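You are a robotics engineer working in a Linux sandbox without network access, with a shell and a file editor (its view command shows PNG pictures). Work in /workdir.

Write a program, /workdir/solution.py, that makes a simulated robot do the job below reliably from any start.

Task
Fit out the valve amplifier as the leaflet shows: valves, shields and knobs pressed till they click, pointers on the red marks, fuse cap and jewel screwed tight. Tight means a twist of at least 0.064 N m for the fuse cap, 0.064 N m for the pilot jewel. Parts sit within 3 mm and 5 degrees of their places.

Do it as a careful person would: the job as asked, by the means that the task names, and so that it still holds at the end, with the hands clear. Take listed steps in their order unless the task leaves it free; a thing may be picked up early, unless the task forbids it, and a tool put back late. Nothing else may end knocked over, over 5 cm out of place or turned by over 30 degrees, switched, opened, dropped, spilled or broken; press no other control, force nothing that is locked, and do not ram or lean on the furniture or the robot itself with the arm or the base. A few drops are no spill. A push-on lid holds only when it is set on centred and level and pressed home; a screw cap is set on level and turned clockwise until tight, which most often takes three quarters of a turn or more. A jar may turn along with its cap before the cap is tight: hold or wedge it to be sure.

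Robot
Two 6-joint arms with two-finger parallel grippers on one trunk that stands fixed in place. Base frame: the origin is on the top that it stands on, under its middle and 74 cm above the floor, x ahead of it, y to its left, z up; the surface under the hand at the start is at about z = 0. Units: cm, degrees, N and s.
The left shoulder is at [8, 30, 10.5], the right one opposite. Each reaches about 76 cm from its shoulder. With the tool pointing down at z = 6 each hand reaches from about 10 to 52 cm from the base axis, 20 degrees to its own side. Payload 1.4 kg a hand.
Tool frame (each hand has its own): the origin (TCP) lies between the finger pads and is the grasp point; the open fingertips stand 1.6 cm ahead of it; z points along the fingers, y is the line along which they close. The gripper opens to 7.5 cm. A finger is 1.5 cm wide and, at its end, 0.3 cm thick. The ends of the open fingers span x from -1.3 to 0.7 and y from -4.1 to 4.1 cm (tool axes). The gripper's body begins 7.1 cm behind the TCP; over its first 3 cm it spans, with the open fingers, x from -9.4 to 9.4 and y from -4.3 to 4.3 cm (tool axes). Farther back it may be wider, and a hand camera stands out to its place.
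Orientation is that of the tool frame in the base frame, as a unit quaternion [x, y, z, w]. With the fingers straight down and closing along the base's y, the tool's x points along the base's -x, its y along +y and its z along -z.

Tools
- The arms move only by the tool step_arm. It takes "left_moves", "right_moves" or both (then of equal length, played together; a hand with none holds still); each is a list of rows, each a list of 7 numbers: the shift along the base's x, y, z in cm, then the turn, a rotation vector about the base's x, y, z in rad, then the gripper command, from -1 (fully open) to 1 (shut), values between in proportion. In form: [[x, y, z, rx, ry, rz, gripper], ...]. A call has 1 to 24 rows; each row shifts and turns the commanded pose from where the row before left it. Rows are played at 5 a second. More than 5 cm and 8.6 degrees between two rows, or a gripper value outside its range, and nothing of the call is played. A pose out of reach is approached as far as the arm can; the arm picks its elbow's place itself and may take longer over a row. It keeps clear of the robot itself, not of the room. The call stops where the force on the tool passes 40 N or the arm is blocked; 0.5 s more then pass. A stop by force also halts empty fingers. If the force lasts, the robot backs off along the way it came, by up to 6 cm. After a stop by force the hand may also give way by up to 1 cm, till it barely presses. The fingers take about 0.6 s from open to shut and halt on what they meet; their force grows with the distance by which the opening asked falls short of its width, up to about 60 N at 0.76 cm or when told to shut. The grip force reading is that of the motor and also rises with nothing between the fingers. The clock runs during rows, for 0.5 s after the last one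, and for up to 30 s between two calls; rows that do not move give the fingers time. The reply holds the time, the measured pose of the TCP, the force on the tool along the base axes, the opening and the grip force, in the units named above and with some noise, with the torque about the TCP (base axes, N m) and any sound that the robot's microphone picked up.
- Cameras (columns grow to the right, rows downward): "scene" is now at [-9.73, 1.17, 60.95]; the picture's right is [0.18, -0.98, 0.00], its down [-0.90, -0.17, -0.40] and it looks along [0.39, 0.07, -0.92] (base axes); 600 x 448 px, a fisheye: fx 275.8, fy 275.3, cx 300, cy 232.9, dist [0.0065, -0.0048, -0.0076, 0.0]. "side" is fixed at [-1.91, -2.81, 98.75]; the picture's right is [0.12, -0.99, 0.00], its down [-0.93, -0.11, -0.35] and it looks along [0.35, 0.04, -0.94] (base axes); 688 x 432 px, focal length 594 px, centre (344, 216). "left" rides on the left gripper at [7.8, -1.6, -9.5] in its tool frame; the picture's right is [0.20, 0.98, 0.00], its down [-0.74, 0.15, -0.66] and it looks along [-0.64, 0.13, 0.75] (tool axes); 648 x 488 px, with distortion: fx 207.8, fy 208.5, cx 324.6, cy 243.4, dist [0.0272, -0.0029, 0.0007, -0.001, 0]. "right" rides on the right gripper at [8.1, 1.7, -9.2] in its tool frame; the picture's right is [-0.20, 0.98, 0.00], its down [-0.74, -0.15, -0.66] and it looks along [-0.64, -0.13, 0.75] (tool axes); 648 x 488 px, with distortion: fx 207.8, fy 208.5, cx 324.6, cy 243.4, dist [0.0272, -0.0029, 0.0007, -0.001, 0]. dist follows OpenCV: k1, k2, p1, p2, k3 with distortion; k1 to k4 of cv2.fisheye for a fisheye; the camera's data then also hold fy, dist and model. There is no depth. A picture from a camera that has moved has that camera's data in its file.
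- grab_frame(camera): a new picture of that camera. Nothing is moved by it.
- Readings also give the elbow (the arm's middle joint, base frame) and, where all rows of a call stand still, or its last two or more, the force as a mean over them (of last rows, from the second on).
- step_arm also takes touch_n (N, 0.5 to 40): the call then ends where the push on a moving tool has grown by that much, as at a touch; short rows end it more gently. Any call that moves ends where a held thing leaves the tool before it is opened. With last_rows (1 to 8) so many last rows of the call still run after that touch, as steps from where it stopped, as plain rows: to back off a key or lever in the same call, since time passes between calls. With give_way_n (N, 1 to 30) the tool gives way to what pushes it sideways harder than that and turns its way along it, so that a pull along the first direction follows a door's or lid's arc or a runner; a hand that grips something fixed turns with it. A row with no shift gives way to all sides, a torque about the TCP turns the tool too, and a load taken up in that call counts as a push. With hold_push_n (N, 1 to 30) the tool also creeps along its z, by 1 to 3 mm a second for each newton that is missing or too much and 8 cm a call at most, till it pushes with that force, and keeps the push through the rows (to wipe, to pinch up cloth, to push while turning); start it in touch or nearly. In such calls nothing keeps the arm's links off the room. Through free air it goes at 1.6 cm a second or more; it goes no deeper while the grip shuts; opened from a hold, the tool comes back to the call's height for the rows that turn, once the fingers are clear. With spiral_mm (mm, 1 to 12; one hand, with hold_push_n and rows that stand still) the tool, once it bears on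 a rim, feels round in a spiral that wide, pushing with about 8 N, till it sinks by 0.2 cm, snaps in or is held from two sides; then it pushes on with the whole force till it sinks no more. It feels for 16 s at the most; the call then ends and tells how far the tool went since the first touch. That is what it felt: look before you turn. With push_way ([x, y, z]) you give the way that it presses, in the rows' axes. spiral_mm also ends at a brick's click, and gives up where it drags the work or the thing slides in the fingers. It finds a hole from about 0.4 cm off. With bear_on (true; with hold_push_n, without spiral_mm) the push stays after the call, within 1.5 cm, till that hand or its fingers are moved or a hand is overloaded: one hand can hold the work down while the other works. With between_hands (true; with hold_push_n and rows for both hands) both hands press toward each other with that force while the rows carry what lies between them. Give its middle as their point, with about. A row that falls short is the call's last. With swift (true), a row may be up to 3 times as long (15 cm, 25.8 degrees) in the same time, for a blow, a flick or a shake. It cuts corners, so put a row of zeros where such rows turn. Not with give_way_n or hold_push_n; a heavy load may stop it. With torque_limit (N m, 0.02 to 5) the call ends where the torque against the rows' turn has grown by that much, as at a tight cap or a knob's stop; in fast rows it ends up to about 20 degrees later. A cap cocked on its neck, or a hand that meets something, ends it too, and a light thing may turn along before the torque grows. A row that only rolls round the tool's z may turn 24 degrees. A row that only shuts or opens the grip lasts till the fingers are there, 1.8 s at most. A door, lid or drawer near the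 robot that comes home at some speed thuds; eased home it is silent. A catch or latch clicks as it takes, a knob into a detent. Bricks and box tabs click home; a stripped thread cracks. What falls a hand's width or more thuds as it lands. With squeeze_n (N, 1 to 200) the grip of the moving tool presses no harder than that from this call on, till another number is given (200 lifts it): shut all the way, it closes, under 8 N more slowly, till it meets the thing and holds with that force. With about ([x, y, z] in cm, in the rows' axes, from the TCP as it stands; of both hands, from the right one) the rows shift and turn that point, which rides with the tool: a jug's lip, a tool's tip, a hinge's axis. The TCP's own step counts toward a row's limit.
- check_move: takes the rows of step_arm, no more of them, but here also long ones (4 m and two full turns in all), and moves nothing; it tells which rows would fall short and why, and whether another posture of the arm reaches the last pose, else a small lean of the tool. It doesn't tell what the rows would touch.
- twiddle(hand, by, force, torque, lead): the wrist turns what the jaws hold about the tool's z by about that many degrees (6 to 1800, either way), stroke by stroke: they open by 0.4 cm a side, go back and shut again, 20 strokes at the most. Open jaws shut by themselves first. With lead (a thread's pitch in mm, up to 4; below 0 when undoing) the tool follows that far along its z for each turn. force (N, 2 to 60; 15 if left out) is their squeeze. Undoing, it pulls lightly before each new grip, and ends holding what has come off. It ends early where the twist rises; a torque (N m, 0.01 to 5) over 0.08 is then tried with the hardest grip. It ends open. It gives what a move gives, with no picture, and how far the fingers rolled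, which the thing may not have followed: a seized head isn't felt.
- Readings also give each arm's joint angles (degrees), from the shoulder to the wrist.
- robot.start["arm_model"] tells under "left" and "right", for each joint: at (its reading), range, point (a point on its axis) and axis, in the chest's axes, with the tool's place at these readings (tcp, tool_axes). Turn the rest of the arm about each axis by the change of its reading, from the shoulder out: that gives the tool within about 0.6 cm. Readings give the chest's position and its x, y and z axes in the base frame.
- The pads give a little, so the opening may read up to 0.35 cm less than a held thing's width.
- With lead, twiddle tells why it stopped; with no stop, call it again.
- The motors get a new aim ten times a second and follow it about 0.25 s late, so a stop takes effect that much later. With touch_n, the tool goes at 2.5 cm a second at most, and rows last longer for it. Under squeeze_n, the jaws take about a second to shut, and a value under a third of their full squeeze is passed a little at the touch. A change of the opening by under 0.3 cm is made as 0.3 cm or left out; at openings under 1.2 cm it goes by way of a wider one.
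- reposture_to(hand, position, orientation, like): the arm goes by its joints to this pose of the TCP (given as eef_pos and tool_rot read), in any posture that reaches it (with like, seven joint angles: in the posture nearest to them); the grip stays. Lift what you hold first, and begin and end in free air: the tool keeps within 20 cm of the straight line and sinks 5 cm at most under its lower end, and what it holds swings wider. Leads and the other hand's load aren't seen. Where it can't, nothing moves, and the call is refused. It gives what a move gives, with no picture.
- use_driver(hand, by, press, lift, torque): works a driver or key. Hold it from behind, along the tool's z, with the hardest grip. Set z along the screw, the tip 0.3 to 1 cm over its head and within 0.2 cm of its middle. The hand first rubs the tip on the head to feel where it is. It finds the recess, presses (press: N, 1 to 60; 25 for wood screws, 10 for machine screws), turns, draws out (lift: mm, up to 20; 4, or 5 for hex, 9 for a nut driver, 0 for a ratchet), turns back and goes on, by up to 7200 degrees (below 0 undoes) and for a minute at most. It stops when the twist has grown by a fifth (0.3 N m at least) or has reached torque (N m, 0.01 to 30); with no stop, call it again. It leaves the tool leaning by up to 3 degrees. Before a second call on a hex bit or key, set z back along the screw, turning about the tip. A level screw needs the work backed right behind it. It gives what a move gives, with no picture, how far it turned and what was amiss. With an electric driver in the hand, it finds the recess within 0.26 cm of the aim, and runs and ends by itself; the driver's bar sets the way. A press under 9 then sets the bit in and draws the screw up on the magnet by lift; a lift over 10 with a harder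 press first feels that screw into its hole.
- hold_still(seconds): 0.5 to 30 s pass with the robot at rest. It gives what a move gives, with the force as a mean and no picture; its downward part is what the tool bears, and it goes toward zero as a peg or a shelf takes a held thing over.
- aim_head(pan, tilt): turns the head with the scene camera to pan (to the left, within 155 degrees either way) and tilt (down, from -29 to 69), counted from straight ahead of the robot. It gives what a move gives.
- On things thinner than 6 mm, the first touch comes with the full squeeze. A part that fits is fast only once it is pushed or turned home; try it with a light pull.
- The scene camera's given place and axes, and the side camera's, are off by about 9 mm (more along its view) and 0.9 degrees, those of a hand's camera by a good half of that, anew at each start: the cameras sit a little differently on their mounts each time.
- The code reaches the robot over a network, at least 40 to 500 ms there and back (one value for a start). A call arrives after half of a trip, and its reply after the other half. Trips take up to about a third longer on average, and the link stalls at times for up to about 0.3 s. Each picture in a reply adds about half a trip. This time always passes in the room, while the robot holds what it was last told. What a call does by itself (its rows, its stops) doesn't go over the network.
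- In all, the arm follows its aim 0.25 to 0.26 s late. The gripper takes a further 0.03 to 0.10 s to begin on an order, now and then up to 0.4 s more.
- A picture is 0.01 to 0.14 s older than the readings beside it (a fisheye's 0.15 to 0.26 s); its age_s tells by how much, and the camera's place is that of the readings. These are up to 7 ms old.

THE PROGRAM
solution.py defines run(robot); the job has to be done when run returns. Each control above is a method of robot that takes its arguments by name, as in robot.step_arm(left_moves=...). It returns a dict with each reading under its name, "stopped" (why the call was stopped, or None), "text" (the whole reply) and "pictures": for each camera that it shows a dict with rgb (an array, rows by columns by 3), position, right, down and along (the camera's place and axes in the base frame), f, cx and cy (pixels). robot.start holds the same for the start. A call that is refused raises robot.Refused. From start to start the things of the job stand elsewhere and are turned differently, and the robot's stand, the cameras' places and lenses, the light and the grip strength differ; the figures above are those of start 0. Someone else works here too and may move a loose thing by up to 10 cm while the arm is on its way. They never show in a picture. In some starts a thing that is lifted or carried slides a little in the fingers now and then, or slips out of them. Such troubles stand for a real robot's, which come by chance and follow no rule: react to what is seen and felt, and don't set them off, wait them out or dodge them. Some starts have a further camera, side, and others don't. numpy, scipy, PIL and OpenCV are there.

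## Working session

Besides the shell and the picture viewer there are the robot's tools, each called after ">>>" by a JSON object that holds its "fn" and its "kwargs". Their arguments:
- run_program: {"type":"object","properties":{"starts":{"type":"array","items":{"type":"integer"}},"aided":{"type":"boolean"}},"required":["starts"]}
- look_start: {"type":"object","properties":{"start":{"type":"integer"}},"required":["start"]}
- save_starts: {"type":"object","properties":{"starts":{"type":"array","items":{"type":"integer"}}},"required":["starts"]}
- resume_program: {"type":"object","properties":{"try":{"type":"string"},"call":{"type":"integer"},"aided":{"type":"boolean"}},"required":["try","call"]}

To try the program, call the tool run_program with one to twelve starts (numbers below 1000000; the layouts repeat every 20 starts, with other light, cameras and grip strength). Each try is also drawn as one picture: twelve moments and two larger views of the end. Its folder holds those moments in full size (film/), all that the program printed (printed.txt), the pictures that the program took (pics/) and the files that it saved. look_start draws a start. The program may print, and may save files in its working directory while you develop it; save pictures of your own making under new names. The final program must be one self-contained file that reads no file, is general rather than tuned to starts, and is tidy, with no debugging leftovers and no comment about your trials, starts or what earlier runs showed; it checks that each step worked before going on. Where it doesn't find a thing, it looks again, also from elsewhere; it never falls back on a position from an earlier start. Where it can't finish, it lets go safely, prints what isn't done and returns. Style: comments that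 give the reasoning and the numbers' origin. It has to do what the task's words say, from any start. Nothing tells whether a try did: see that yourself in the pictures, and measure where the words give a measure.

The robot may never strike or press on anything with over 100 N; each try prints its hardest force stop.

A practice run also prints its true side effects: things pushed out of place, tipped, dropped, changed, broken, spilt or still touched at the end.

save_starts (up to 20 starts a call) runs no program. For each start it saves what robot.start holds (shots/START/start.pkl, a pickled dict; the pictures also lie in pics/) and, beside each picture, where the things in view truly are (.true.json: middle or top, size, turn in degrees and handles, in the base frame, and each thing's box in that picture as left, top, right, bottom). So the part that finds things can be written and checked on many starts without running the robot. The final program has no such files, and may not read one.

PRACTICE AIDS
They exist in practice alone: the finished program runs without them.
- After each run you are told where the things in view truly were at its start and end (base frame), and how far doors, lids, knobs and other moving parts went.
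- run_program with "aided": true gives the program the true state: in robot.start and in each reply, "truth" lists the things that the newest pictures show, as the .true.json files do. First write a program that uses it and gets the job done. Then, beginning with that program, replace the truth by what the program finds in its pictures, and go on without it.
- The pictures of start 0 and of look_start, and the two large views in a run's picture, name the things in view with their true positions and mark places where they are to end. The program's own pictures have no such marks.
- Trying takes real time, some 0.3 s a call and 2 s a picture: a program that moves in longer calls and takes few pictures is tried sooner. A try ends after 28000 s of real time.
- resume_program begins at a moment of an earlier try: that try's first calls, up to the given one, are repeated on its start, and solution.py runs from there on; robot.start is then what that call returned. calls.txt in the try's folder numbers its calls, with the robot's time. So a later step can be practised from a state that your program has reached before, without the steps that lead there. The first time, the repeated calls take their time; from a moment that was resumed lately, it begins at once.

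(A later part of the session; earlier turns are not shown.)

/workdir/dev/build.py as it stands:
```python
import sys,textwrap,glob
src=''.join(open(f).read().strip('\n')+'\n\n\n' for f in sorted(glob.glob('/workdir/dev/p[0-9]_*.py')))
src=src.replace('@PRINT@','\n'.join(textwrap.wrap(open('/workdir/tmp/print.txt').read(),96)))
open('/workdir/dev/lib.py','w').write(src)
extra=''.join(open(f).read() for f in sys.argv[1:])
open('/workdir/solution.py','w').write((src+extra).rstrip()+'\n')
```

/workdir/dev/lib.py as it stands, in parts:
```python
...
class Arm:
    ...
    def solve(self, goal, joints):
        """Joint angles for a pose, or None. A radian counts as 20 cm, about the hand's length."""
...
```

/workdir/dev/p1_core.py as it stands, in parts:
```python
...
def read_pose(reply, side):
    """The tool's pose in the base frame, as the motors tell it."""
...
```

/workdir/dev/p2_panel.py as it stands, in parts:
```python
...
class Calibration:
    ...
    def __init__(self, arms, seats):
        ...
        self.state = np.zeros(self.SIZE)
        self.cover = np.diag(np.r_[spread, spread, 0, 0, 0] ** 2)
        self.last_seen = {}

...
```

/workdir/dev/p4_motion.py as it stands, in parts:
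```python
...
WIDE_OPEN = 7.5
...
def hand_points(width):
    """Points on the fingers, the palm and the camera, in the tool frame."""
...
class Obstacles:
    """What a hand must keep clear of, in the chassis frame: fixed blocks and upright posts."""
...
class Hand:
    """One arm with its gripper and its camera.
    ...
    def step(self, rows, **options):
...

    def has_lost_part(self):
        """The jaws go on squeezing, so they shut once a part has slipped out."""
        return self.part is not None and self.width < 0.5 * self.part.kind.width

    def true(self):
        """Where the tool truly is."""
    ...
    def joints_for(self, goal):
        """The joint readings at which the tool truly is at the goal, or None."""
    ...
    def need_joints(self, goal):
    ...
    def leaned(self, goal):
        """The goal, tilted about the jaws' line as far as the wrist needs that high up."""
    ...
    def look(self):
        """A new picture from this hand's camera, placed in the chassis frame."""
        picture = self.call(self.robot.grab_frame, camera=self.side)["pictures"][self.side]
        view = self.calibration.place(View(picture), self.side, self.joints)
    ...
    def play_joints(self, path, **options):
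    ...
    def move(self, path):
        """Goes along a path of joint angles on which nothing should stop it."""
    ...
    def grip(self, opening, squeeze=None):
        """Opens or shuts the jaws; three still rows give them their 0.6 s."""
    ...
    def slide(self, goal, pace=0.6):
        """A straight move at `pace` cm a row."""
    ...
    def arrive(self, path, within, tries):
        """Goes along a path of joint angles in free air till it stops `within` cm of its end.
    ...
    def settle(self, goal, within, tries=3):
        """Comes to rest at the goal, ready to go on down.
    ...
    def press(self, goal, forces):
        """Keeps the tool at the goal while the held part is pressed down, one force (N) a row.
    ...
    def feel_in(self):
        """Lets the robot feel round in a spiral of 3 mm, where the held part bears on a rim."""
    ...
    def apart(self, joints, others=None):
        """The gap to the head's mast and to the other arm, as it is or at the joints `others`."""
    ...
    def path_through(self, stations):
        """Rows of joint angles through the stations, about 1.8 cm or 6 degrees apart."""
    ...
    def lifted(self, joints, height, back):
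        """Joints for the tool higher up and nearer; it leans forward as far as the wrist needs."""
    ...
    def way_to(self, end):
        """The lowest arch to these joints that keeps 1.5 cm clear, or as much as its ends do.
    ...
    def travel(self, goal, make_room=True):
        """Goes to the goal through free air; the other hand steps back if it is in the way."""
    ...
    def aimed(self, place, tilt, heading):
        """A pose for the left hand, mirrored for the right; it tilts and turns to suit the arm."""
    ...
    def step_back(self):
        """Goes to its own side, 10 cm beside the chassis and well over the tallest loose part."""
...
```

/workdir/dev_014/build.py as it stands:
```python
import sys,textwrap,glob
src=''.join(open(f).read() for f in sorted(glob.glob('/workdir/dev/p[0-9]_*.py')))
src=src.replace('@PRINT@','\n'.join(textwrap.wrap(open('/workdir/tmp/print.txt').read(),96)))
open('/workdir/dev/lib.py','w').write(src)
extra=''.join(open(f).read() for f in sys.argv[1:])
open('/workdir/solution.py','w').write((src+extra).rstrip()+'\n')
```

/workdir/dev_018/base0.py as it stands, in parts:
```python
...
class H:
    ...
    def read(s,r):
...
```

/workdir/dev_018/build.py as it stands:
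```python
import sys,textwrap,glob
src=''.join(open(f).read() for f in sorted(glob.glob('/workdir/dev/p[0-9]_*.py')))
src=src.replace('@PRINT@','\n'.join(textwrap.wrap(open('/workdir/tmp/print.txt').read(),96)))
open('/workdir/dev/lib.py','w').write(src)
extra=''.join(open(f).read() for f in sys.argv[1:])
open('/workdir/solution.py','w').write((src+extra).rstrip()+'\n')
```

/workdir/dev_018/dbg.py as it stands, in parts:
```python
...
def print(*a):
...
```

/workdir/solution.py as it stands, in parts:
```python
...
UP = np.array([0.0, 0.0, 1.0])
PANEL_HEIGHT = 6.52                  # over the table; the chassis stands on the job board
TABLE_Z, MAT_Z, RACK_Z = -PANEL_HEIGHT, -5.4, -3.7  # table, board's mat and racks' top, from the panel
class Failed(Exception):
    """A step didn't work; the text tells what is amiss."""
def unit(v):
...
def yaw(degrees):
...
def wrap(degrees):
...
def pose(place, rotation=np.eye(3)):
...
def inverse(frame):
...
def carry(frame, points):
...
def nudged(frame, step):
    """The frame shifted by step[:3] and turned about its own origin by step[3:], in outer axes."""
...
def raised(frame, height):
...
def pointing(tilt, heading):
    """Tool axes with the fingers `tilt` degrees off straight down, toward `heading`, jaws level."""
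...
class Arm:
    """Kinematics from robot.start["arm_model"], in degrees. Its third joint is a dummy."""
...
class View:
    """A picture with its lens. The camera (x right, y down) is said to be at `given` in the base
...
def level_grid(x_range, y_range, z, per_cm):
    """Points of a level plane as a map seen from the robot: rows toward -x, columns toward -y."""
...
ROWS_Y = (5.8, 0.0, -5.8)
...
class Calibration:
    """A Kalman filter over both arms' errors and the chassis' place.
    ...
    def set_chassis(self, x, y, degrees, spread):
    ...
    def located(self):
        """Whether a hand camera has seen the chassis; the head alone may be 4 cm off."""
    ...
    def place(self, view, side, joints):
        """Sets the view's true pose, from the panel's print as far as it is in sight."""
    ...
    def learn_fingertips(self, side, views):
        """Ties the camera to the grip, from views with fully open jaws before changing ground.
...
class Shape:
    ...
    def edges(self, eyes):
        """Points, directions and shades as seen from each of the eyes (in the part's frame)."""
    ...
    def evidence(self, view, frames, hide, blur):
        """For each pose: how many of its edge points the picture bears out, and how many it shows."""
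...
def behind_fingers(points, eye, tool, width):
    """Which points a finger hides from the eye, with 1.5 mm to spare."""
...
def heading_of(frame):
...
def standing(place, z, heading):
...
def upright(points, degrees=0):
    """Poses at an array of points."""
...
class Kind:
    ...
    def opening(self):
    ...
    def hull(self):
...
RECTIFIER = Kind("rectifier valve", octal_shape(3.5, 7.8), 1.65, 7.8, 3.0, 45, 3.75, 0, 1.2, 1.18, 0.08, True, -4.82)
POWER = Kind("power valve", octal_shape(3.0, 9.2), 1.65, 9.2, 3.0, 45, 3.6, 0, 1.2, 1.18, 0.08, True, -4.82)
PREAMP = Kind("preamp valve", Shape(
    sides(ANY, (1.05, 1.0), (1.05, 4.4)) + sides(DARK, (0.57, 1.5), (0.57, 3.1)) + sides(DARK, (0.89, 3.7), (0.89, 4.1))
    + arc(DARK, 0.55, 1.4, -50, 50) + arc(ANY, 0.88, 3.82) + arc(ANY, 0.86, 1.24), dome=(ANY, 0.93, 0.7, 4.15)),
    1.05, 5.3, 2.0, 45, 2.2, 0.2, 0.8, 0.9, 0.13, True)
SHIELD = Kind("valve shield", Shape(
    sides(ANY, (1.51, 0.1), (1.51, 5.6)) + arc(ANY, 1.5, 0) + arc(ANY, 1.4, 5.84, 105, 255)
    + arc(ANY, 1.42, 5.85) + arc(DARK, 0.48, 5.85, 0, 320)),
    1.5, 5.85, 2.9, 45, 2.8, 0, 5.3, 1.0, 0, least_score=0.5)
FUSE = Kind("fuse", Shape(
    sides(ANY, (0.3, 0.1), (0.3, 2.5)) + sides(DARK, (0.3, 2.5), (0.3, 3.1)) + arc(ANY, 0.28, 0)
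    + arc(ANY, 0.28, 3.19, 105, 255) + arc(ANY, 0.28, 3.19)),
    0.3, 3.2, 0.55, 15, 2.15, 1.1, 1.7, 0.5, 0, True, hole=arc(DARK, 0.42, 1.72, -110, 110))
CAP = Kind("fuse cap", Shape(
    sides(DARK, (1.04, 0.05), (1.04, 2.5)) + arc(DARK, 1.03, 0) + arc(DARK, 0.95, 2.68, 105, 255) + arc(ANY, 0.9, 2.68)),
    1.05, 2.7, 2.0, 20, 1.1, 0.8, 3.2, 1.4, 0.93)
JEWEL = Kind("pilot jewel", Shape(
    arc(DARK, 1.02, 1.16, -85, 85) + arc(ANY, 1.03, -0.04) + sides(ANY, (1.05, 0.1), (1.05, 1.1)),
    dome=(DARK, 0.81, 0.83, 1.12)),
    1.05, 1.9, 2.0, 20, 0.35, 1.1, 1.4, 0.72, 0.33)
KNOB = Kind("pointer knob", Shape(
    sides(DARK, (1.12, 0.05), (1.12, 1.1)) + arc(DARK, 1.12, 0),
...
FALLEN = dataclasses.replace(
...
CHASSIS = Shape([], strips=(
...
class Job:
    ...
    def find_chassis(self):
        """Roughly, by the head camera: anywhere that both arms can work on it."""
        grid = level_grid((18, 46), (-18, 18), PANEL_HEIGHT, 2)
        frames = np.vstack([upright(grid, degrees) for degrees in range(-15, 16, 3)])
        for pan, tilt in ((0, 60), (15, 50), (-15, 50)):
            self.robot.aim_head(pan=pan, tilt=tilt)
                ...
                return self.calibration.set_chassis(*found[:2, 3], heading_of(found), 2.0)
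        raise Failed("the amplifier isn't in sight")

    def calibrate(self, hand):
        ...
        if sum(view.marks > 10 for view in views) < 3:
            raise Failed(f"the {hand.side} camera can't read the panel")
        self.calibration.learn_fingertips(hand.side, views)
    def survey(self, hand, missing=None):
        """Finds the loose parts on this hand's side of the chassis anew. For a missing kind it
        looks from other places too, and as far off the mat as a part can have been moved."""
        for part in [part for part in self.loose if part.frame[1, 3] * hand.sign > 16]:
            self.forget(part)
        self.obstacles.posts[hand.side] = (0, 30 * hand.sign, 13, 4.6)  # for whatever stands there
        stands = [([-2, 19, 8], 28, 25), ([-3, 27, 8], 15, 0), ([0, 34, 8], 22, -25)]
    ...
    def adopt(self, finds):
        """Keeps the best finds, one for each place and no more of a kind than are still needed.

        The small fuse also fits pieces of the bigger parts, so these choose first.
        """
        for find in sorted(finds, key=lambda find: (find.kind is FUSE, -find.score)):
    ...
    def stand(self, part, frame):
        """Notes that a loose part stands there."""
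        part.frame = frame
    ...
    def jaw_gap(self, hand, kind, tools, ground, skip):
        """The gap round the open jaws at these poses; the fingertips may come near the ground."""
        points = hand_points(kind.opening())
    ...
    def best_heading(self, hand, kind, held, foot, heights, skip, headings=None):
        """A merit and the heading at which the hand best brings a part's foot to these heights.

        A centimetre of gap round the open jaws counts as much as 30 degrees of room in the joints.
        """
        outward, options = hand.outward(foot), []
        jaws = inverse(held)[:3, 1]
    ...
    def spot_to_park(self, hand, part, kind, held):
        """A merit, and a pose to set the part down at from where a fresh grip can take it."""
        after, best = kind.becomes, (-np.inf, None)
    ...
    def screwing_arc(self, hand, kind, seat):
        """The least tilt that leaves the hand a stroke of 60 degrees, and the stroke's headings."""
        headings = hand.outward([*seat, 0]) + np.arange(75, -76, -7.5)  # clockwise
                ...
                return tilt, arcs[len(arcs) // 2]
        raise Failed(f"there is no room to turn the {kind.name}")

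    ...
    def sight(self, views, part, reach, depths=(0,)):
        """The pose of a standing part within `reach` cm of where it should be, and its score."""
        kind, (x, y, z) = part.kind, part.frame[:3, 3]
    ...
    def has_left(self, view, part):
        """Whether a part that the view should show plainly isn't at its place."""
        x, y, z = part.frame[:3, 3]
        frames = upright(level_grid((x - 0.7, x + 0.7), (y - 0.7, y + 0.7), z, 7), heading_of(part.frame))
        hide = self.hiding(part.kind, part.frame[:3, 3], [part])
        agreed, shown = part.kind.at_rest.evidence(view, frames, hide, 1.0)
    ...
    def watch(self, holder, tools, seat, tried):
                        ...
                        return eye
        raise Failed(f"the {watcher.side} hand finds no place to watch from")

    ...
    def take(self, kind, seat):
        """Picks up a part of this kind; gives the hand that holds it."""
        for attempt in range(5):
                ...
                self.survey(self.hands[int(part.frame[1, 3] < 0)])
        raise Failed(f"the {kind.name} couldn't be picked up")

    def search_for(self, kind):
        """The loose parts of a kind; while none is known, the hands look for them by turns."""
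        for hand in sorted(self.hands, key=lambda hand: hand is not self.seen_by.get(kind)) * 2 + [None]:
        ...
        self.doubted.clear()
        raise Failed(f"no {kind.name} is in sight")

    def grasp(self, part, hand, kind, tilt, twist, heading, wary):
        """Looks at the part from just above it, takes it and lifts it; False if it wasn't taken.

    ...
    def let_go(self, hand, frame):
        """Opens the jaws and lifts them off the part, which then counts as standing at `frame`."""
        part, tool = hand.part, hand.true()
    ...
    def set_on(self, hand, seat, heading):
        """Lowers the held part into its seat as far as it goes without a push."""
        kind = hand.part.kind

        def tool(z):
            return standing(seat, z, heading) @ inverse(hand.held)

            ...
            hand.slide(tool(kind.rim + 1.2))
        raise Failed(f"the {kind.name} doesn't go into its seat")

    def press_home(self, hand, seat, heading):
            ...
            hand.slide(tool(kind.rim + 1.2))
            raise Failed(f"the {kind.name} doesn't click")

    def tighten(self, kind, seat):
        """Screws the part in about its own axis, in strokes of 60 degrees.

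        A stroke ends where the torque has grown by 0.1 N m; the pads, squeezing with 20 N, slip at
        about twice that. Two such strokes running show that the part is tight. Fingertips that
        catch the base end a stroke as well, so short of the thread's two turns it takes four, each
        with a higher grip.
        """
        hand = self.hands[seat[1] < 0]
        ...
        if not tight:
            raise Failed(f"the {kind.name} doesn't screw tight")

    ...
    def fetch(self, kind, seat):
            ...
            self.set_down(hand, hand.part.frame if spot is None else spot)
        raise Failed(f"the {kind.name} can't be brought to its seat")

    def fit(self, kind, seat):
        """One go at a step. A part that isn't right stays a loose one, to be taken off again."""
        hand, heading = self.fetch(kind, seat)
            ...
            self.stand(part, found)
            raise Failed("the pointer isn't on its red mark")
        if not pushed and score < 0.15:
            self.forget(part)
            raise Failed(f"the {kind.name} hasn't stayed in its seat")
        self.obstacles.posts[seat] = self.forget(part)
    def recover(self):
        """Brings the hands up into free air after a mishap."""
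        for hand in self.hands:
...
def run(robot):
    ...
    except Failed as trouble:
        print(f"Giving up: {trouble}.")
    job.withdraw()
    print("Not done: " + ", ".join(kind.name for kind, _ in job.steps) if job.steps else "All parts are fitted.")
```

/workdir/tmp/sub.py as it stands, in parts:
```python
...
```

```bash
cd /workdir; cat > dev/p5_job.py <<'E'
# ---------------------------------------------------------------------------------------------
# The job
# ---------------------------------------------------------------------------------------------

# The seats on the panel, as (x, y).
FUSE_HOLDER, PILOT = (-2.2, 12.2), (-2.2, -12.2)
OCTALS, NOVALS, SHAFTS = ([(x, y) for y in ROWS_Y] for x in (4.8, -0.4, -5.3))
# The leaflet's steps in their order. The red marks lie toward +x from the shafts.
STEPS = ([(RECTIFIER, OCTALS[0])] + [(POWER, seat) for seat in OCTALS[1:]]
         + [(kind, seat) for kind in (PREAMP, SHIELD) for seat in NOVALS]
         + [(FUSE, FUSE_HOLDER), (CAP, FUSE_HOLDER), (JEWEL, PILOT)]
         + [(KNOB, seat) for seat in SHAFTS])
SCREWED = (CAP, JEWEL)
THREAD, THREAD_TURN = 0.2, 720  # they sink that far in that many degrees: the pitch is 1 mm
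# Radius and height of what stands on the bare panel.
FITTINGS = {FUSE_HOLDER: (1.05, 1.7), PILOT: (1.05, 1.4), **dict.fromkeys(OCTALS, (1.8, 1.2)),
            **dict.fromkeys(NOVALS, (1.25, 0.8)), **dict.fromkeys(SHAFTS, (0.5, 1.35))}
BARE_PANEL = [np.array([-6.5, y, 0]) for y in (-12.5, -9.5, 9.5, 12.5)]  # room to set a part down
TALLEST = POWER.ground + POWER.length + 0.2  # no loose part reaches higher

# Poses of the left hand for looking, as (place, tilt, heading); the right one's are mirrored.
PANEL_STANDS = [([-2, 9, 9.5], 15, 0), ([-2, 4, 8], 10, -60), ([-2, 4, 8], 10, 35),
                ([-5, 2, 7], 28, -25), ([-1, 2, 6], 15, -20)]
SURVEY_STANDS = [([-2, 19, 8], 28, 25), ([-3, 27, 8], 15, 0), ([0, 34, 8], 22, -25)]
SEARCH_STANDS = [([5, 25, 9], 20, 20), ([-5, 36, 9], 10, 30)]

# How a part may have moved between the pads: forward, up its axis, and swung about them (rad).
SLIPS = np.array(list(itertools.product(np.arange(-9, 10) / 10, np.arange(-22, 9) / 10,
                                        np.radians(np.arange(-15, 16, 3)))))
# The edge score that a slip has to win by: a grasp is good to about 2 mm and 2 degrees, but a real
# slide may be of any length.
SLIP_TOLL = np.minimum(SLIPS ** 2 @ [0.3, 0.3, 10], 0.1 + 0.3 * np.abs(SLIPS[:, 2]))


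def seat_under(place):
    return next((seat for seat in FITTINGS if np.linalg.norm(place[:2] - seat) < 1), None)


def between(part, other):
    """The level distance between two parts."""
    return np.linalg.norm(part.frame[:2, 3] - other.frame[:2, 3])


class Job:
    def __init__(self, robot):
        self.robot, start = robot, robot.start
        arms = {side: Arm(start, side) for side in ("left", "right")}
        seats = {side: inverse(read_pose(start, side)) @ View(start["pictures"][side]).given
                 for side in arms}
        self.calibration, self.obstacles = Calibration(arms, seats), Obstacles()
        self.obstacles.posts = {seat: (*seat, *size) for seat, size in FITTINGS.items()}
        self.hands = [Hand(robot, side, self.calibration, self.obstacles) for side in arms]
        self.hands[0].other, self.hands[1].other = self.hands[::-1]
        self.steps = list(STEPS)  # those that are left
        self.loose = []    # the parts that have been found and aren't fitted yet
        self.doubted = []  # finds that a close look didn't bear out
        self.spots = []    # where parts stood on the bare mat: known to be level ground
        self.seen_by = {}  # for each kind, the hand on whose side it waits
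        self.turned = dict.fromkeys(SCREWED, 0.0)  # degrees by which they have been screwed in

    def hand_at(self, y):
        return self.hands[int(y < 0)]

    # ----- getting to know the bench -----

    def find_chassis(self):
        """Roughly, by the head camera: anywhere that both arms can work on it.

        Two thirds of its edges have to show: the table's or the leaflet's can stand in for half.
        """
        grid = level_grid((18, 46), (-18, 18), PANEL_HEIGHT, 2)
        frames = np.vstack([upright(grid, degrees) for degrees in range(-15, 16, 3)])
        for pan, tilt in ((0, 60), (15, 50), (-15, 50)):
            self.robot.aim_head(pan=pan, tilt=tilt)
            view = View(self.robot.grab_frame(camera="scene")["pictures"]["scene"])
            agreed = CHASSIS.evidence(view, frames, hide_nothing, 1.5)[0]
            if agreed.max() > 0.65 * CHASSIS.size:
                found = frames[agreed.argmax()]
                self.calibration.set_chassis(*found[:2, 3], heading_of(found), spread=2.0)
                return
        raise Failed("the amplifier isn't in sight")

    def calibrate(self, hand):
        """Looks at the panel from postures like those of the work; from high up till it is read."""
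        views = []
        for (x, y, z), tilt, heading in PANEL_STANDS:
            z = z if any(view.marks for view in views) else 9.5
            with contextlib.suppress(Failed):  # three of the five will do
                hand.travel(hand.aimed([x, y, z], tilt, heading))
                views.append(hand.look())
        if sum(view.marks > 10 for view in views) < 3:
            raise Failed(f"the {hand.side} camera can't read the panel")
        self.calibration.learn_fingertips(hand.side, views)

    def survey(self, hand, missing=None):
        """Finds the loose parts on this hand's side of the chassis anew.

        It searches the mat. For a missing kind it looks from other places too, and searches the
        table round the mat as well.
        """
        for part in [part for part in self.loose if part.frame[1, 3] * hand.sign > 16]:
            self.forget(part)
        self.obstacles.posts[hand.side] = (0, 30 * hand.sign, 13, TALLEST)  # whatever stands there
        hand.opening, views = WIDE_OPEN, []
        for stand in SURVEY_STANDS + (SEARCH_STANDS if missing else []):
            hand.travel(hand.aimed(*stand))
            views.append(hand.look())
        del self.obstacles.posts[hand.side]
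        needed = dict.fromkeys(kind for kind, _ in self.steps)
        areas = [(kind, (-11, 14), 39, kind.ground) for kind in needed if kind is not missing]
        if missing:  # a shield is tall enough to fall over when it is moved
            kinds = [missing] + [FALLEN] * (missing is SHIELD)
            areas += [(kind, (-17, 17), 45, z) for kind in kinds for z in (kind.ground, TABLE_Z)]
        finds = []
        for kind, ahead, aside, z in areas:
            grid = level_grid(ahead, sorted([17 * hand.sign, aside * hand.sign]), z, 4)
            hide = self.hiding(kind, grid[0, 0], list(self.obstacles.posts))
            finds += find_parts(views, kind, grid, hide)
        self.adopt(finds)
        self.seen_by.update({find.kind: hand for find in finds if find in self.loose})

    def adopt(self, finds):
        """Keeps the best finds, one for each place and no more of a kind than are still needed.

        The small fuse also fits pieces of the bigger parts, so these choose first.
        """
        for find in sorted(finds, key=lambda find: (find.kind is FUSE, -find.score)):
            reach = find.kind.becomes.radius + 0.3
            taken = any(between(find, part) < reach + part.kind.becomes.radius
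                        for part in self.loose)
            doubted = any(part.kind is find.kind and between(find, part) < 1
                          for part in self.doubted)
            if find.score > find.kind.least_score and not taken and not doubted:
                self.stand(find, find.frame)
                same = [part for part in self.loose if part.serves_as(find.kind)]
                if len(same) > sum(find.serves_as(kind) for kind, _ in self.steps):
                    self.forget(min(same, key=lambda part: part.score))

    def stand(self, part, frame):
        """Notes that a loose part stands there."""
        part.frame = frame
        if part not in self.loose:
            self.loose.append(part)
        radius = 1.9 if part.kind is KNOB else part.kind.radius  # out to the pointer's tip
        self.obstacles.posts[part] = (*frame[:2, 3], radius, frame[2, 3] + part.kind.length)

    def forget(self, part):
        """Notes that a part no longer stands loose; gives the post that it was."""
        self.loose.remove(part)
        return self.obstacles.posts.pop(part)

    def prepare(self):
        for hand in self.hands:  # straight up first: the fingers may begin between the valves
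            stations = [hand.joints] + [hand.lifted(hand.joints, height, 0) for height in (2, 5)]
            hand.move(hand.path_through([joints for joints in stations if joints is not None]))
            self.obstacles.posts[hand.side] = (0, 30 * hand.sign, 18, TALLEST)  # until the survey
        self.find_chassis()
        for hand in self.hands:
            self.calibrate(hand)
            self.survey(hand)

    # ----- choosing postures -----

    def jaw_gap(self, hand, kind, tools, ground, skip):
        """The gap round the open jaws at these poses; the fingertips may come near the ground."""
        points = hand_points(kind.opening())
        ground = max(ground, RACK_Z if kind.racked else MAT_Z)
        least = np.where(points[:, 2] > -0.5, ground + 1.2, -np.inf)
        points = np.array([carry(tool, points) for tool in tools])
        points[..., 2] = np.maximum(points[..., 2], least)
        return hand.gap(points.reshape(-1, 3), skip)

    def best_heading(self, hand, kind, held, foot, heights, skip, headings=None):
        """A merit and the heading at which the hand best brings a part's foot to these heights.

        It takes 3 mm round the open jaws and 3 degrees of room in the joints, for the arm's lag.
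        Beyond that a cm of gap counts as 30 degrees of room, or as 150 of turn from straight out.
        """
        outward, options = hand.outward(foot), []
        jaws = inverse(held)[:3, 1]
        twist = np.degrees(np.arctan2(-jaws[0], jaws[1]))  # the hand's heading on the part
        for heading in outward - twist + np.arange(-90, 91, 10) if headings is None else headings:
            tools = [standing(foot, z, heading) @ inverse(held) for z in heights]
            gap = self.jaw_gap(hand, kind, tools, min(heights), skip)
            if gap > 0.3:
                merit = min(gap, 1.2) - abs(wrap(heading + twist - outward)) / 150
                options.append((merit, heading, tools))
        best = (-np.inf, None)
        for merit, heading, tools in sorted(options, key=lambda option: -option[0]):
            if merit + 0.5 <= best[0]:  # no room in the joints can make up for it
                break
            room = min(hand.arm.room(hand.joints_for(tool)) for tool in tools)
            if room > 3 and merit + min(room, 15) / 30 > best[0]:
                best = (merit + min(room, 15) / 30, heading)
        return best

    def heading_to_set(self, hand, kind, held, seat):
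        """A merit and the part's heading in its seat; only a knob's is given, by its red mark."""
        heights, headings = (kind.home, kind.rim + 2.2), [0] if kind is KNOB else None
        return self.best_heading(hand, kind, held, [*seat, 0], heights, [seat], headings)

    def spot_to_park(self, hand, part, kind, held):
        """A merit, and a pose to set the part down at from where a fresh grip can take it."""
        after, best = kind.becomes, (-np.inf, None)
        fresh = inverse(after.grip(-15 if after is FALLEN else 25))
        for spot in [] if kind.racked else BARE_PANEL + self.spots:
            if self.obstacles.gap(spot + after.hull() + UP * 2, [part]) < 1.5:
                continue
            heights, turns = spot[2] + np.array([0, 2]), hand.outward(spot) + np.arange(-90, 91, 15)
            for headings in turns[:, None] if after.twists else [None]:  # it binds both grips
                where = (spot, heights, [part], headings)
                again = self.best_heading(hand, after, fresh, *where)[0]
                if again > best[0]:
                    merit, heading = self.best_heading(hand, kind, held, *where)
                    if min(merit, again) > best[0]:
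                        best = (min(merit, again), standing(spot, spot[2], heading))
        return best

    def plan(self, part, seat):
        """How best to take a part: hand, kind of grip, tilt, twist and the part's heading.

        A grip with which it can be fitted comes first; failing that, one with which it can be
        parked where it is easier to get at; failing that, None. A steep grip is the surer one.
        """
        kind, foot, best = part.kind, part.frame[:3, 3], (-np.inf, None)
        hands = [hand for hand in self.hands if foot[1] * hand.sign > -16]
        where = (foot, foot[2] + np.array([0, 3]), [seat_under(foot)],
                 [heading_of(part.frame)] if kind.twists else None)
        ways = [] if kind is FALLEN else [(False, kind, range(0, 50, 5))]
        ways += [(True, kind, range(-30, 55, 5))]
        ways += [(True, way, range(-20, 35, 10)) for way in (SKIRT, BY_SIDE, BY_ENDS)
                 if way.becomes is kind]
        post = self.obstacles.posts.pop(part)
        for parking, way, tilts in ways:
            grips = itertools.product(hands, sorted(tilts, key=abs), way.twists or [0])
            for hand, tilt, twist in grips:
                held, toll = inverse(way.grip(tilt, twist)), abs(tilt) / 80
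                merit, heading = self.best_heading(hand, way, held, *where)
                if merit - toll > best[0]:
                    onward = (self.spot_to_park(hand, part, way, held @ way.foot()) if parking
                              else self.heading_to_set(hand, way, held, seat))
                    if min(merit, onward[0]) - toll > best[0]:
                        best = (min(merit, onward[0]) - toll, (hand, way, tilt, twist, heading))
            if best[1]:
                break
        self.obstacles.posts[part] = post
        return best[1]

    def screwing_arc(self, hand, kind, seat):
        """The least tilt that leaves the hand a stroke of 60 degrees, and the stroke's headings."""
        headings = hand.outward([*seat, 0]) + np.arange(75, -76, -7.5)  # clockwise
        for tilt in (10, 15, 20, 25, 30, 35):
            tools = [standing(seat, kind.home, heading) @ kind.grip(tilt) for heading in headings]
            free = [self.jaw_gap(hand, kind, [tool], 0, [seat]) > 0.8
                    and hand.arm.room(hand.joints_for(tool)) > 4 for tool in tools]
            arcs = [headings[first:first + 9] for first in range(len(headings) - 8)
                    if all(free[first:first + 9])]
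            if arcs:
                return tilt, arcs[len(arcs) // 2]
        raise Failed(f"there is no room to turn the {kind.name}")

    # ----- seeing a part from close by -----

    def hiding(self, kind, place, skip=()):
        """A test for the points of a part there that its socket, other things or fingers hide."""
        seat, floor = seat_under(place), RACK_Z if kind.racked else -np.inf
        if seat and kind.radius < FITTINGS[seat][0]:
            floor = FITTINGS[seat][1]

        def hide(points, view):
            eye = view.frame[:3, 3]
            hidden = (points[..., 2] < floor) | self.obstacles.hide(points, eye, [seat, *skip])
            for tool, width in view.fingers:
                hidden |= behind_fingers(points, eye, tool, width)
            return hidden
        return hide

    def sight(self, views, part, reach, depths=(0,)):
        """The pose of a standing part within `reach` cm of where it should be, and its score."""
        kind, (x, y, z) = part.kind, part.frame[:3, 3]
        shape, hide = kind.at_rest, self.hiding(kind, part.frame[:3, 3], [part])
        grid = np.array([level_grid((x - reach, x + reach), (y - reach, y + reach), z + depth, 10)
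                         for depth in depths])
        turns = heading_of(part.frame) + (np.arange(-18, 19, 6) if kind.twists else np.zeros(1))
        frames = np.vstack([upright(grid, degrees) for degrees in turns])
        found = frames[shape.score(views, frames, hide, 1.0).argmax()]
        cover = np.diag([0.4, 0.4, 0.15, 0.01, 0.01, 0.1 if kind.twists else 0.001]) ** 2
        found = shape.fit(views, found, cover, hide)
        score = shape.score(views, found[None], hide)[0]
        return standing(found[:2, 3], found[2, 3], heading_of(found)), score

    def has_left(self, view, part):
        """Whether a part that the view should show plainly isn't at its place.

        A false alarm costs a survey, so its score has to be as low as half that of a poor find.
        """
        (x, y, z), shape = part.frame[:3, 3], part.kind.at_rest
        grid = level_grid((x - 0.7, x + 0.7), (y - 0.7, y + 0.7), z, 7)
        hide = self.hiding(part.kind, part.frame[:3, 3], [part])
        agreed, shown = shape.evidence(view, upright(grid, heading_of(part.frame)), hide, 1.0)
        return shown.min() > 0.3 * shape.size and (agreed / shown).max() < 0.23

    def watch(self, holder, tools, seat, tried):
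        """Brings the other hand's camera to where it sees the held part best; gives that place.

        Best is unhidden, square to the holder's own camera, near, and away from the places `tried`.
        The watcher's fingers point 40 degrees past the part, so they hide neither it nor the print.
        """
        watcher, frame = holder.other, tools[0] @ holder.held
        target, shape = frame[:3, 3] * [1, 1, 0], holder.part.kind.shape
        own_eye = (tools[0] @ self.calibration.seat(holder.side))[:3, 3] * [1, 1, 0]
        places, options = itertools.product(range(20, 111, 15), (19, 23, 27), (11, 14, 17)), []
        for bearing, distance, height in places:
            way = yaw(-watcher.sign * bearing)[:, 0]
            eye = target - way * distance + UP * height
            points = carry(frame, shape.edges(carry(inverse(frame), [eye]))[0][0])
            hidden = self.obstacles.hide(points, eye, [seat])
            hidden |= behind_fingers(points, eye, tools[0], holder.width)
            merit = (0.5 * abs(np.cross(way, unit(target - own_eye))[2]) - hidden.mean()
                     - np.hypot(distance, height) / 50
                     - sum(np.exp(-np.linalg.norm(eye - other) / 6) for other in tried))
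            axes = pointing(30, -watcher.sign * (bearing - 40))
            goal = pose(eye - axes @ self.calibration.seat(watcher.side)[:3, 3], axes)
            options.append((merit, eye, goal))
        watcher.opening = 1.5
        postures = [holder.joints] + [holder.need_joints(tool) for tool in tools]
        for _, eye, goal in sorted(options, key=lambda option: -option[0]):
            if watcher.gap(carry(goal, hand_points(watcher.opening))) > 2:
                joints = watcher.joints_for(goal)
                if (watcher.arm.room(joints) > 3
                        and all(watcher.apart(joints, others) > 3 for others in postures)
                        and (path := watcher.way_to(joints))):
                    watcher.move(path)
                    return eye
        raise Failed(f"the {watcher.side} hand finds no place to watch from")

    def measure(self, hand, seat):
        """Where the held part's foot truly is, by both cameras; corrects the pose it is held in.

        The pads fix it across the jaws; along them it may have slid or swung. Edges behind it can
        feign that in one pair of pictures, so the scores add up from look to look, the older ones
        fading. An edge point in sight costs 0.15, so that hiding behind a finger gains nothing.
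        """
        kind, views = hand.part.kind, [hand.other.look(), hand.look()]
        tool, hide = hand.true(), self.hiding(kind, np.array(seat))
        start, pads, across = tool @ hand.grasped, carry(tool, [0, 0, kind.ahead]), tool[:3, 1]
        slopes = np.array([[*start[:3, 0], 0, 0, 0], [*start[:3, 2], 0, 0, 0],
                           [*np.cross(across, start[:3, 3] - pads), *across]])
        frames = np.array([nudged(start, step) for step in SLIPS @ slopes])
        agreed, shown = sum(kind.shape.evidence(view, frames, hide, 0.8) for view in views)
        scores = (agreed - 0.15 * shown) / (2 * kind.shape.size) - SLIP_TOLL
        hand.belief = 0.7 * hand.belief + scores
        # The fine fit may add half a step of SLIPS, and the error of the cameras' own places.
        cover = (slopes.T @ np.diag([0.12, 0.12, 0.025]) ** 2 @ slopes
                 + np.diag([0.12] * 3 + [0.012] * 3) ** 2)
        found = kind.shape.fit(views, frames[hand.belief.argmax()], cover, hide)
        hand.held = inverse(tool) @ found
        return found[:3, 3]

    # ----- handling -----

    def search_for(self, kind):
        """The loose parts of a kind; while none is known, the hands look for them by turns."""
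        hands = sorted(self.hands, key=lambda hand: hand is not self.seen_by.get(kind)) * 2
        while not (parts := [part for part in self.loose if part.serves_as(kind)]):
            if not hands:
                self.doubted.clear()  # the next search gives them another chance
                raise Failed(f"no {kind.name} is in sight")
            self.survey(hands.pop(0), kind)
        return parts

    def take(self, kind, seat):
        """Picks up a part of this kind; gives the hand that holds it."""
        for attempt in range(5):
            # The inner ones first: they are in the way of the others.
            for part in sorted(self.search_for(kind), key=lambda part: abs(part.frame[1, 3])):
                if plan := self.plan(part, seat):
                    if self.grasp(part, *plan, wary=attempt == 0):
                        return plan[0]
                    break
            else:  # what bars the way may not be there, nor may the part
                if attempt > 0:
                    self.doubted.append(part)
                self.survey(self.hand_at(part.frame[1, 3]))
        raise Failed(f"the {kind.name} couldn't be picked up")

    def is_as_known(self, hand, part, reach, wary):
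        """Whether a look from close by shows the part within `reach` cm; notes its exact place.

        Someone may have moved it, or (which a `wary` hand checks) a neighbour into the hand's way.
        """
        view = hand.look()
        found, score = self.sight([view], part, reach)
        if score < 0.32:  # less than a find needs, since it is known what to expect where
            self.doubted.append(part)
            self.forget(part)
            return False
        self.stand(part, found)
        near = [other for other in self.loose if other is not part and between(part, other) < 16]
        return not (wary and any(self.has_left(view, other) for other in near))

    def grasp(self, part, hand, kind, tilt, twist, heading, wary):
        """Looks at the part from just above it, takes it and lifts it; False if it wasn't taken."""
        over = kind.length - kind.tips  # that much higher, the fingertips are level with its top
        part.frame = standing(part.frame[:2, 3], part.frame[2, 3], heading)

        def tool(rise=0):
            return hand.leaned(raised(part.frame, rise) @ kind.grip(tilt, twist))

        hand.opening = kind.opening()
        hand.travel(tool(over + 2.2))
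        if known := self.is_as_known(hand, part, 1.5, wary):
            hand.settle(tool(over + 0.6), 0.12)
            known = self.is_as_known(hand, part, 0.4, wary)
        if known:
            hand.slide(tool())
            hand.grip(0, kind.squeeze)
        if not known or not hand.holds(kind):
            hand.grip(kind.opening())
            hand.slide(tool(over + 2.2))
            self.survey(hand)
            return False
        hand.part, part.kind = part, kind
        hand.held = inverse(hand.true()) @ part.frame @ kind.foot()
        hand.held[1, 3] = 0  # the jaws have centred it
        hand.grasped = hand.held
        self.forget(part)
        x, y, z = place = part.frame[:3, 3]
        if z < RACK_Z and kind.racked:
            self.obstacles.posts[x, y] = (x, y, 3, RACK_Z)  # its piece of the rack
        elif z < RACK_Z and kind.shape is not FALLEN.shape:
            self.spots.append(place)
        hand.slide(tool(kind.rim + 1.5 if seat_under(place) else 3))
        return True

    def let_go(self, hand, frame):
        """Opens the jaws and lifts them off the part, which then counts as standing at `frame`."""
        part, tool = hand.part, hand.true()
        hand.part = hand.held = None
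        hand.grip(part.kind.opening())
        part.kind = part.kind.becomes
        self.stand(part, frame)
        above = hand.leaned(raised(tool, part.kind.length - part.kind.tips + 1.4))
        try:
            hand.slide(above)
        except Failed:  # the robot takes a brushing finger for a hold, and stops where that ends
            hand.slide(above)

    def set_down(self, hand, spot):
        """Stands the held part there. It aims 5 mm too deep, so that it is down for certain."""
        def tool(rise):
            return raised(spot, rise) @ inverse(hand.held)

        hand.travel(tool(3.5))
        hand.settle(tool(2 if hand.part.kind.racked else 0.8), 0.15)
        hand.slide(tool(-0.5), 0.3)
        self.let_go(hand, spot)

    def set_on(self, hand, seat, heading):
        """Lowers the held part into its seat as far as it goes without a push.

        It is centred to a millimetre just over the rim. The sockets' chamfers take up the rest; the
        threads and the shafts have less play than that, so on their rim the robot feels its way in.
        """
        kind = hand.part.kind

        def tool(z):
            return standing(seat, z, heading) @ inverse(hand.held)

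        def miss():
            hand.look()
            foot = (hand.true() @ hand.held)[:3, 3]
            return np.linalg.norm(foot[:2] - seat), foot[2] - kind.entered

        hand.travel(tool(kind.rim + 2.2))
        eyes = []
        for _ in range(3):
            hand.belief = 0  # a touch on the seat may have moved the part
            eyes.append(self.watch(hand, [tool(kind.rim + 1.2), tool(kind.entered)], seat, eyes))
            hand.settle(tool(kind.rim + 1.2), 0.15, tries=2)
            self.measure(hand, seat)
            for _ in range(4):
                hand.settle(tool(kind.rim + 0.3), 0.06)
                if np.linalg.norm(self.measure(hand, seat)[:2] - seat) < 0.1:
                    break
            hand.slide(tool(kind.entered - 0.8), 0.4)  # the soft arm makes a few newtons of that
            aside, above = miss()
            if aside < 0.3 and 0 < above < 1.3:
                hand.feel_in()
                aside, above = miss()
            if aside < 0.25 and above < 0:
                return
            hand.slide(tool(kind.rim + 1.2))
        raise Failed(f"the {kind.name} doesn't go into its seat")

    def press_home(self, hand, seat, heading):
        """Pushes harder step by step until the click, then eases off; push fits take up to 45 N."""
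        kind = hand.part.kind

        def tool(z=None):
            z = (hand.true() @ hand.held)[2, 3] if z is None else z
            return standing(seat, z, heading) @ inverse(hand.held)

        for newtons in range(8, 48, 3):
            if hand.clicks or not hand.press(tool(), [newtons - 1.5, newtons]):
                break
        if not hand.stopped:
            hand.press(tool(), np.linspace(newtons - 3, 0, 4)[1:])
        if not hand.clicks:
            hand.slide(tool(kind.rim + 1.2))
            raise Failed(f"the {kind.name} doesn't click")

    def tighten(self, kind, seat):
        """Screws the part in about its own axis, in strokes of 60 degrees.

        A stroke ends where the torque has grown by 0.1 N m, half as much again as the 0.064 that is
        asked; the pads slip at about 0.2, which spares the thread. The part is tight when two
        strokes running end so near the thread's end. Before that it is the fingertips that catch
        on the base, so the next grip is a millimetre higher.
        """
        hand = self.hand_at(seat[1])
        hand.other.step_back()
        tilt, headings = self.screwing_arc(hand, kind, seat)
        over = kind.length - kind.tips

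        def tool(heading, rise):
            return standing(seat, kind.home + THREAD + rise, heading) @ kind.grip(tilt)

        hand.opening = kind.opening()
        hand.travel(tool(headings[-1], over + 2))
        hand.look()
        hand.settle(tool(headings[-1], over + 0.6), 0.1)
        hand.look()
        hand.slide(tool(headings[-1], 0.4))  # the hand sinks that much once its joints turn back
        stops, tight = 0, False
        for _ in range(24):
            beyond = self.turned[kind] - THREAD_TURN
            early = beyond < -120
            stroke = [hand.need_joints(tool(heading, 0.1 * stops * early)) for heading in headings]
            hand.arrive(stroke[::-1] + stroke[:1], 0.12, 3)
            # If it turns on and on, the pads slip and need a harder squeeze.
            hand.grip(0, kind.squeeze + float(np.clip((beyond - 120) / 20, 0, 30)))
            gripped, before = hand.holds(kind), heading_of(hand.read)
            if gripped:
                stops = 0 if hand.play_joints(stroke[1:], torque_limit=0.1) else stops + 1
                self.turned[kind] += wrap(before - heading_of(hand.read))
            hand.grip(kind.opening())
            tight = gripped and not early and stops >= 2
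            if tight or not gripped or stops >= 4:
                break
        hand.slide(hand.leaned(raised(hand.true(), over + 1.5)))
        if not tight:
            raise Failed(f"the {kind.name} doesn't screw tight")

    # ----- one step of the leaflet -----

    def fetch(self, kind, seat):
        """The hand that holds a part for this seat, and the part's heading there.

        A part that can't get there in its first grip is set down and taken anew, by either hand.
        """
        for _ in range(4):
            hand = next((hand for hand in self.hands if hand.part), None) or self.take(kind, seat)
            heading = self.heading_to_set(hand, kind, hand.held, seat)[1]
            if heading is not None and hand.part.kind is kind:
                return hand, heading
            spot = self.spot_to_park(hand, hand.part, hand.part.kind, hand.held)[1]
            self.set_down(hand, hand.part.frame if spot is None else spot)
        raise Failed(f"the {kind.name} can't be brought to its seat")

    def fit(self, kind, seat):
        """One go at a step. A part that isn't right stays a loose one, to be taken off again."""
        hand, heading = self.fetch(kind, seat)
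        part, pushed = hand.part, kind not in (FUSE, *SCREWED)
        hand.clicks = 0
        self.set_on(hand, seat, heading)
        if pushed:
            self.press_home(hand, seat, heading)
        self.let_go(hand, standing(seat, kind.home + THREAD * (kind in SCREWED), 0))
        found, score = self.sight([hand.other.look(), hand.look()], part, 0.3, (0, 0.3, 0.6))
        if kind is KNOB and abs(heading_of(found)) > 3.5:  # 5 degrees, less the cameras' error
            self.stand(part, found)
            raise Failed("the pointer isn't on its red mark")
        if not pushed and score < 0.15:  # no click tells of these, and little of the fuse shows
            self.forget(part)
            raise Failed(f"the {kind.name} hasn't stayed in its seat")
        self.obstacles.posts[seat] = self.forget(part)

    # ----- the whole -----

    def recover(self):
        """Brings the hands up into free air after a mishap."""
        for hand in self.hands:
            with contextlib.suppress(Failed):
                if hand.has_lost_part():
                    hand.part = hand.held = None
                    hand.grip(1.5)
                higher = hand.lifted(hand.joints, 3, 0)
                if hand.true()[2, 3] < 6 and higher is not None:
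                    hand.move(hand.path_through([hand.joints, higher]))

    def insist(self, action, *arguments):
        """Has up to four goes at an action."""
        for goes_left in (3, 2, 1, 0):
            try:
                return action(*arguments)
            except Failed as trouble:
                if not goes_left:
                    raise
                print(f"Trying again: {trouble}.")
                self.recover()

    def work(self):
        self.insist(self.prepare)
        while self.steps:
            kind, seat = self.steps[0]
            self.insist(self.fit, kind, seat)
            if kind in SCREWED:
                self.insist(self.tighten, kind, seat)
            del self.steps[0]

    def put_away(self, hand):
        """Sets the held part back where it came from, or else down on any free spot."""
        try:
            self.set_down(hand, hand.part.frame)
        except Failed:
            self.recover()
            if hand.part:
                spot = self.spot_to_park(hand, hand.part, hand.part.kind, hand.held)[1]
                self.set_down(hand, hand.part.frame if spot is None else spot)

    def withdraw(self):
        """Lets go of what a hand still holds and takes both hands away from the amplifier."""
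        self.recover()
        for hand in sorted(self.hands, key=lambda hand: hand.part is None):
            with contextlib.suppress(Failed):
                if hand.part:
                    self.put_away(hand)
                if self.calibration.located():  # else there is no telling where the way is clear
                    hand.step_back()


def run(robot):
    job = Job(robot)
    try:
        job.work()
    except (Failed, robot.Refused) as trouble:
        print(f"Giving up: {trouble}.")
    job.withdraw()
    undone = ", ".join(kind.name for kind, _ in job.steps)
    print(f"Not done: {undone}." if undone else "All parts are fitted.")
E
cd tmp; python3 - <<'E'
from sub import *
sub('p4_motion.py','''    def has_lost_part(self):
''','''    def holds(self, kind):
        """Whether the shut jaws stand at such a part's width; the pads give by up to 3.5 mm."""
        return abs(self.width - kind.width) < 0.35

    def has_lost_part(self):
''')
E
cd ..; python3 dev/build.py; awk 'length($0)>100{print FNR": "$0}' solution.py; wc solution.py; python3 -c "import solution"; cd tmp; python3 plan.py 0 5 8; grep -n "located" ../solution.py
```

```text
 1943 12579 99666 solution.py
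0 [33.3  2.1] l20 l25 l25 r40 r40 r40 r35 r35 r40 l10 l20/15 l20/25 r30 r20 r20
5 [27.5 -2.6] l15 l25 l25 r40 r40 r40 r35 r30 r45 l10 l10/10 l20/25 r0P r25 r0P
8 [27.5 -3. ] l15 l25 l25 r40 r40 r40 r35 r35 r40 l10 l10/10 l20/25 r0P r25 r20
369:    def located(self):
506:        reach, best, guesses = (3.5, 0.5, []) if self.located() else (6.5, 3.0, [])
1931:                if self.calibration.located():  # else there is no telling where the way is clear
```

```bash
cd /workdir/tmp; python3 - <<'E'
from sub import *
sub('p2_panel.py','''        self.cover = np.diag(np.r_[spread, spread, 0, 0, 0] ** 2)
''','''        self.cover = np.diag(np.r_[spread, spread, 30, 30, 1] ** 2)  # the chassis isn't found yet
''')
s=open('/workdir/dev/p5_job.py').read()
s=s.replace('def between(','def spacing(').replace(' between(find, part)',' spacing(find, part)').replace('(between(find, part)','(spacing(find, part)').replace(' between(part, other) <',' spacing(part, other) <')
open('/workdir/dev/p5_job.py','w').write(s)
E
cd ..; python3 dev/build.py; grep -n "between(\|spacing(" solution.py | grep -v step_between; cat tmp/rp.py | head -30
```

```text
1331:def spacing(part, other):
1421:            taken = any(spacing(find, part) < reach + part.kind.becomes.radius
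1423:            doubted = any(part.kind is find.kind and spacing(find, part) < 1
1691:        near = [other for other in self.loose if other is not part and spacing(part, other) < 16]
# replay the calibration over a run's first N views
from rl import *
import lib
def start_of(r):
    s=int(r.d.split('start')[-1]);f='/workdir/shots/%d/start.pkl'%s
    return pickle.load(open(f if os.path.exists(f) else '/workdir/shots/%d/start.pkl'%(s%20),'rb'))
def replay(r,upto=10**9,hook=None):
    class R: start=start_of(r)
    J=Job(R);c=J.calibration
    ns=sorted(r.v);l0=r.v[ns[0]]
    # chassis from the first placed view
    good=[r.v[n] for n in ns if r.v[n]['marks']>10][:3]
    T=good[0]['given']@inverse(good[0]['frame']);c.set_chassis(*T[:2,3],heading_of(T),2.0)
    q={h.side:h.joints for h in J.hands};cal={'left':[],'right':[]};out=[]
    for n in ns:
        if n>upto: break
        l=r.v[n];v=r.view(n);sd=l['side'];read=v.given@inverse(c.seats[sd]);j=c.arms[sd].solve(read,q[sd])
        if j is None: j=c.arms[sd].solve(read,c.arms[sd].at)
        q[sd]=j;old=v.frame;om=v.marks
        if hook: hook(c,v,sd,j,read)
        c.place(v,sd,j);out.append((n,sd,om,v.marks,old,v))
        if len(cal[sd])<5:
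            cal[sd].append(v)
            if len(cal[sd])==5: c.learn_fingertips(sd,cal[sd])
    return out
if __name__=='__main__':
    r=Run(sys.argv[1]);last=r.events('survey')[1]['views'][-1]
    def hook(c,v,sd,j,read):
        cam=c.camera(sd,read,j,c.state)[0]
        nu,p,s=match_print(v,cam,WORDS,3.5,2);nu2,p2,s2=match_print(v,cam,PIECES,.4,1)
```

```bash
cd /workdir/tmp; cat > eq.py <<'E'
import importlib.util,sys,pickle,json,numpy as np,cv2
from rl import Run
def load(name,f):
    sp=importlib.util.spec_from_file_location(name,f);m=importlib.util.module_from_spec(sp);sys.modules[name]=m;sp.loader.exec_module(m);return m
r=Run('014_start25');res=[]
for name,f in(('old','/workdir/dev_018/lib.py'),('new','/workdir/dev/lib.py')):
    m=load(name,f)
    class R: start=pickle.load(open('/workdir/shots/25/start.pkl','rb'))
    J=m.Job(R);c=J.calibration;ns=sorted(r.v)[:24];out=[]
    g=[r.v[n] for n in ns if r.v[n]['marks']>10][0];T=g['given']@m.inverse(g['frame']);c.set_chassis(*T[:2,3],m.heading_of(T),2.0)
    q={h.side:h.joints for h in J.hands};cal={'left':[],'right':[]};V={}
    for n in ns:
        fn,j=r.file[n];v=m.View(dict(j,rgb=cv2.imread(fn[:-5]+'.png')[...,::-1]));sd=r.v[n]['side'];read=v.given@m.inverse(c.seats[sd]);jj=c.arms[sd].solve(read,q[sd]);q[sd]=jj
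        c.place(v,sd,jj);v.fingers=r.v[n]['fingers'];V[n]=v;out+=[v.frame.ravel(),[v.marks]]
        if len(cal[sd])<5:
            cal[sd].append(v)
            if len(cal[sd])==5: c.learn_fingertips(sd,cal[sd])
    for e,sg in zip(r.events('survey')[:2],(1,-1)):
        views=[V[n] for n in e['views']];finds=[]
        for k in (m.RECTIFIER,m.POWER,m.PREAMP,m.SHIELD,m.FUSE,m.CAP,m.JEWEL,m.KNOB):
            grid=m.level_grid((-11,14),sorted([17*sg,39*sg]),k.ground,4);finds+=m.find_parts(views,k,grid,J.hiding(k,grid[0,0],list(J.obstacles.posts)))
        J.adopt(finds);out+=[np.r_[p.frame.ravel(),p.score] for p in finds]
        for p in J.loose:
            if p.frame[1,3]*sg>0: fr,s=J.sight(views[1:2],p,.4);out+=[fr.ravel(),[s,J.has_left(views[1],p)]]
    for k,seat in m.STEPS:
        p=[p for p in J.loose if p.kind is k][0];pl=J.plan(p,seat);out.append([pl[0].sign,*pl[2:]] if pl else [0]*4)
    h=J.hands[0];path=h.way_to(h.need_joints(h.aimed([-2,4,8],10,35)),*([()] if name=='old' else []));out.append(np.ravel(path))
    res.append(np.concatenate([np.asarray(o,float) for o in out]));print(name,len(res[-1]),len(J.loose))
print('largest difference',abs(res[0]-res[1]).max())
E
time python3 eq.py
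```

```text
old 2550 15
new 2550 15
largest difference 21.05994190708839
real	0m41.546s
user	0m41.372s
sys	0m0.520s
```

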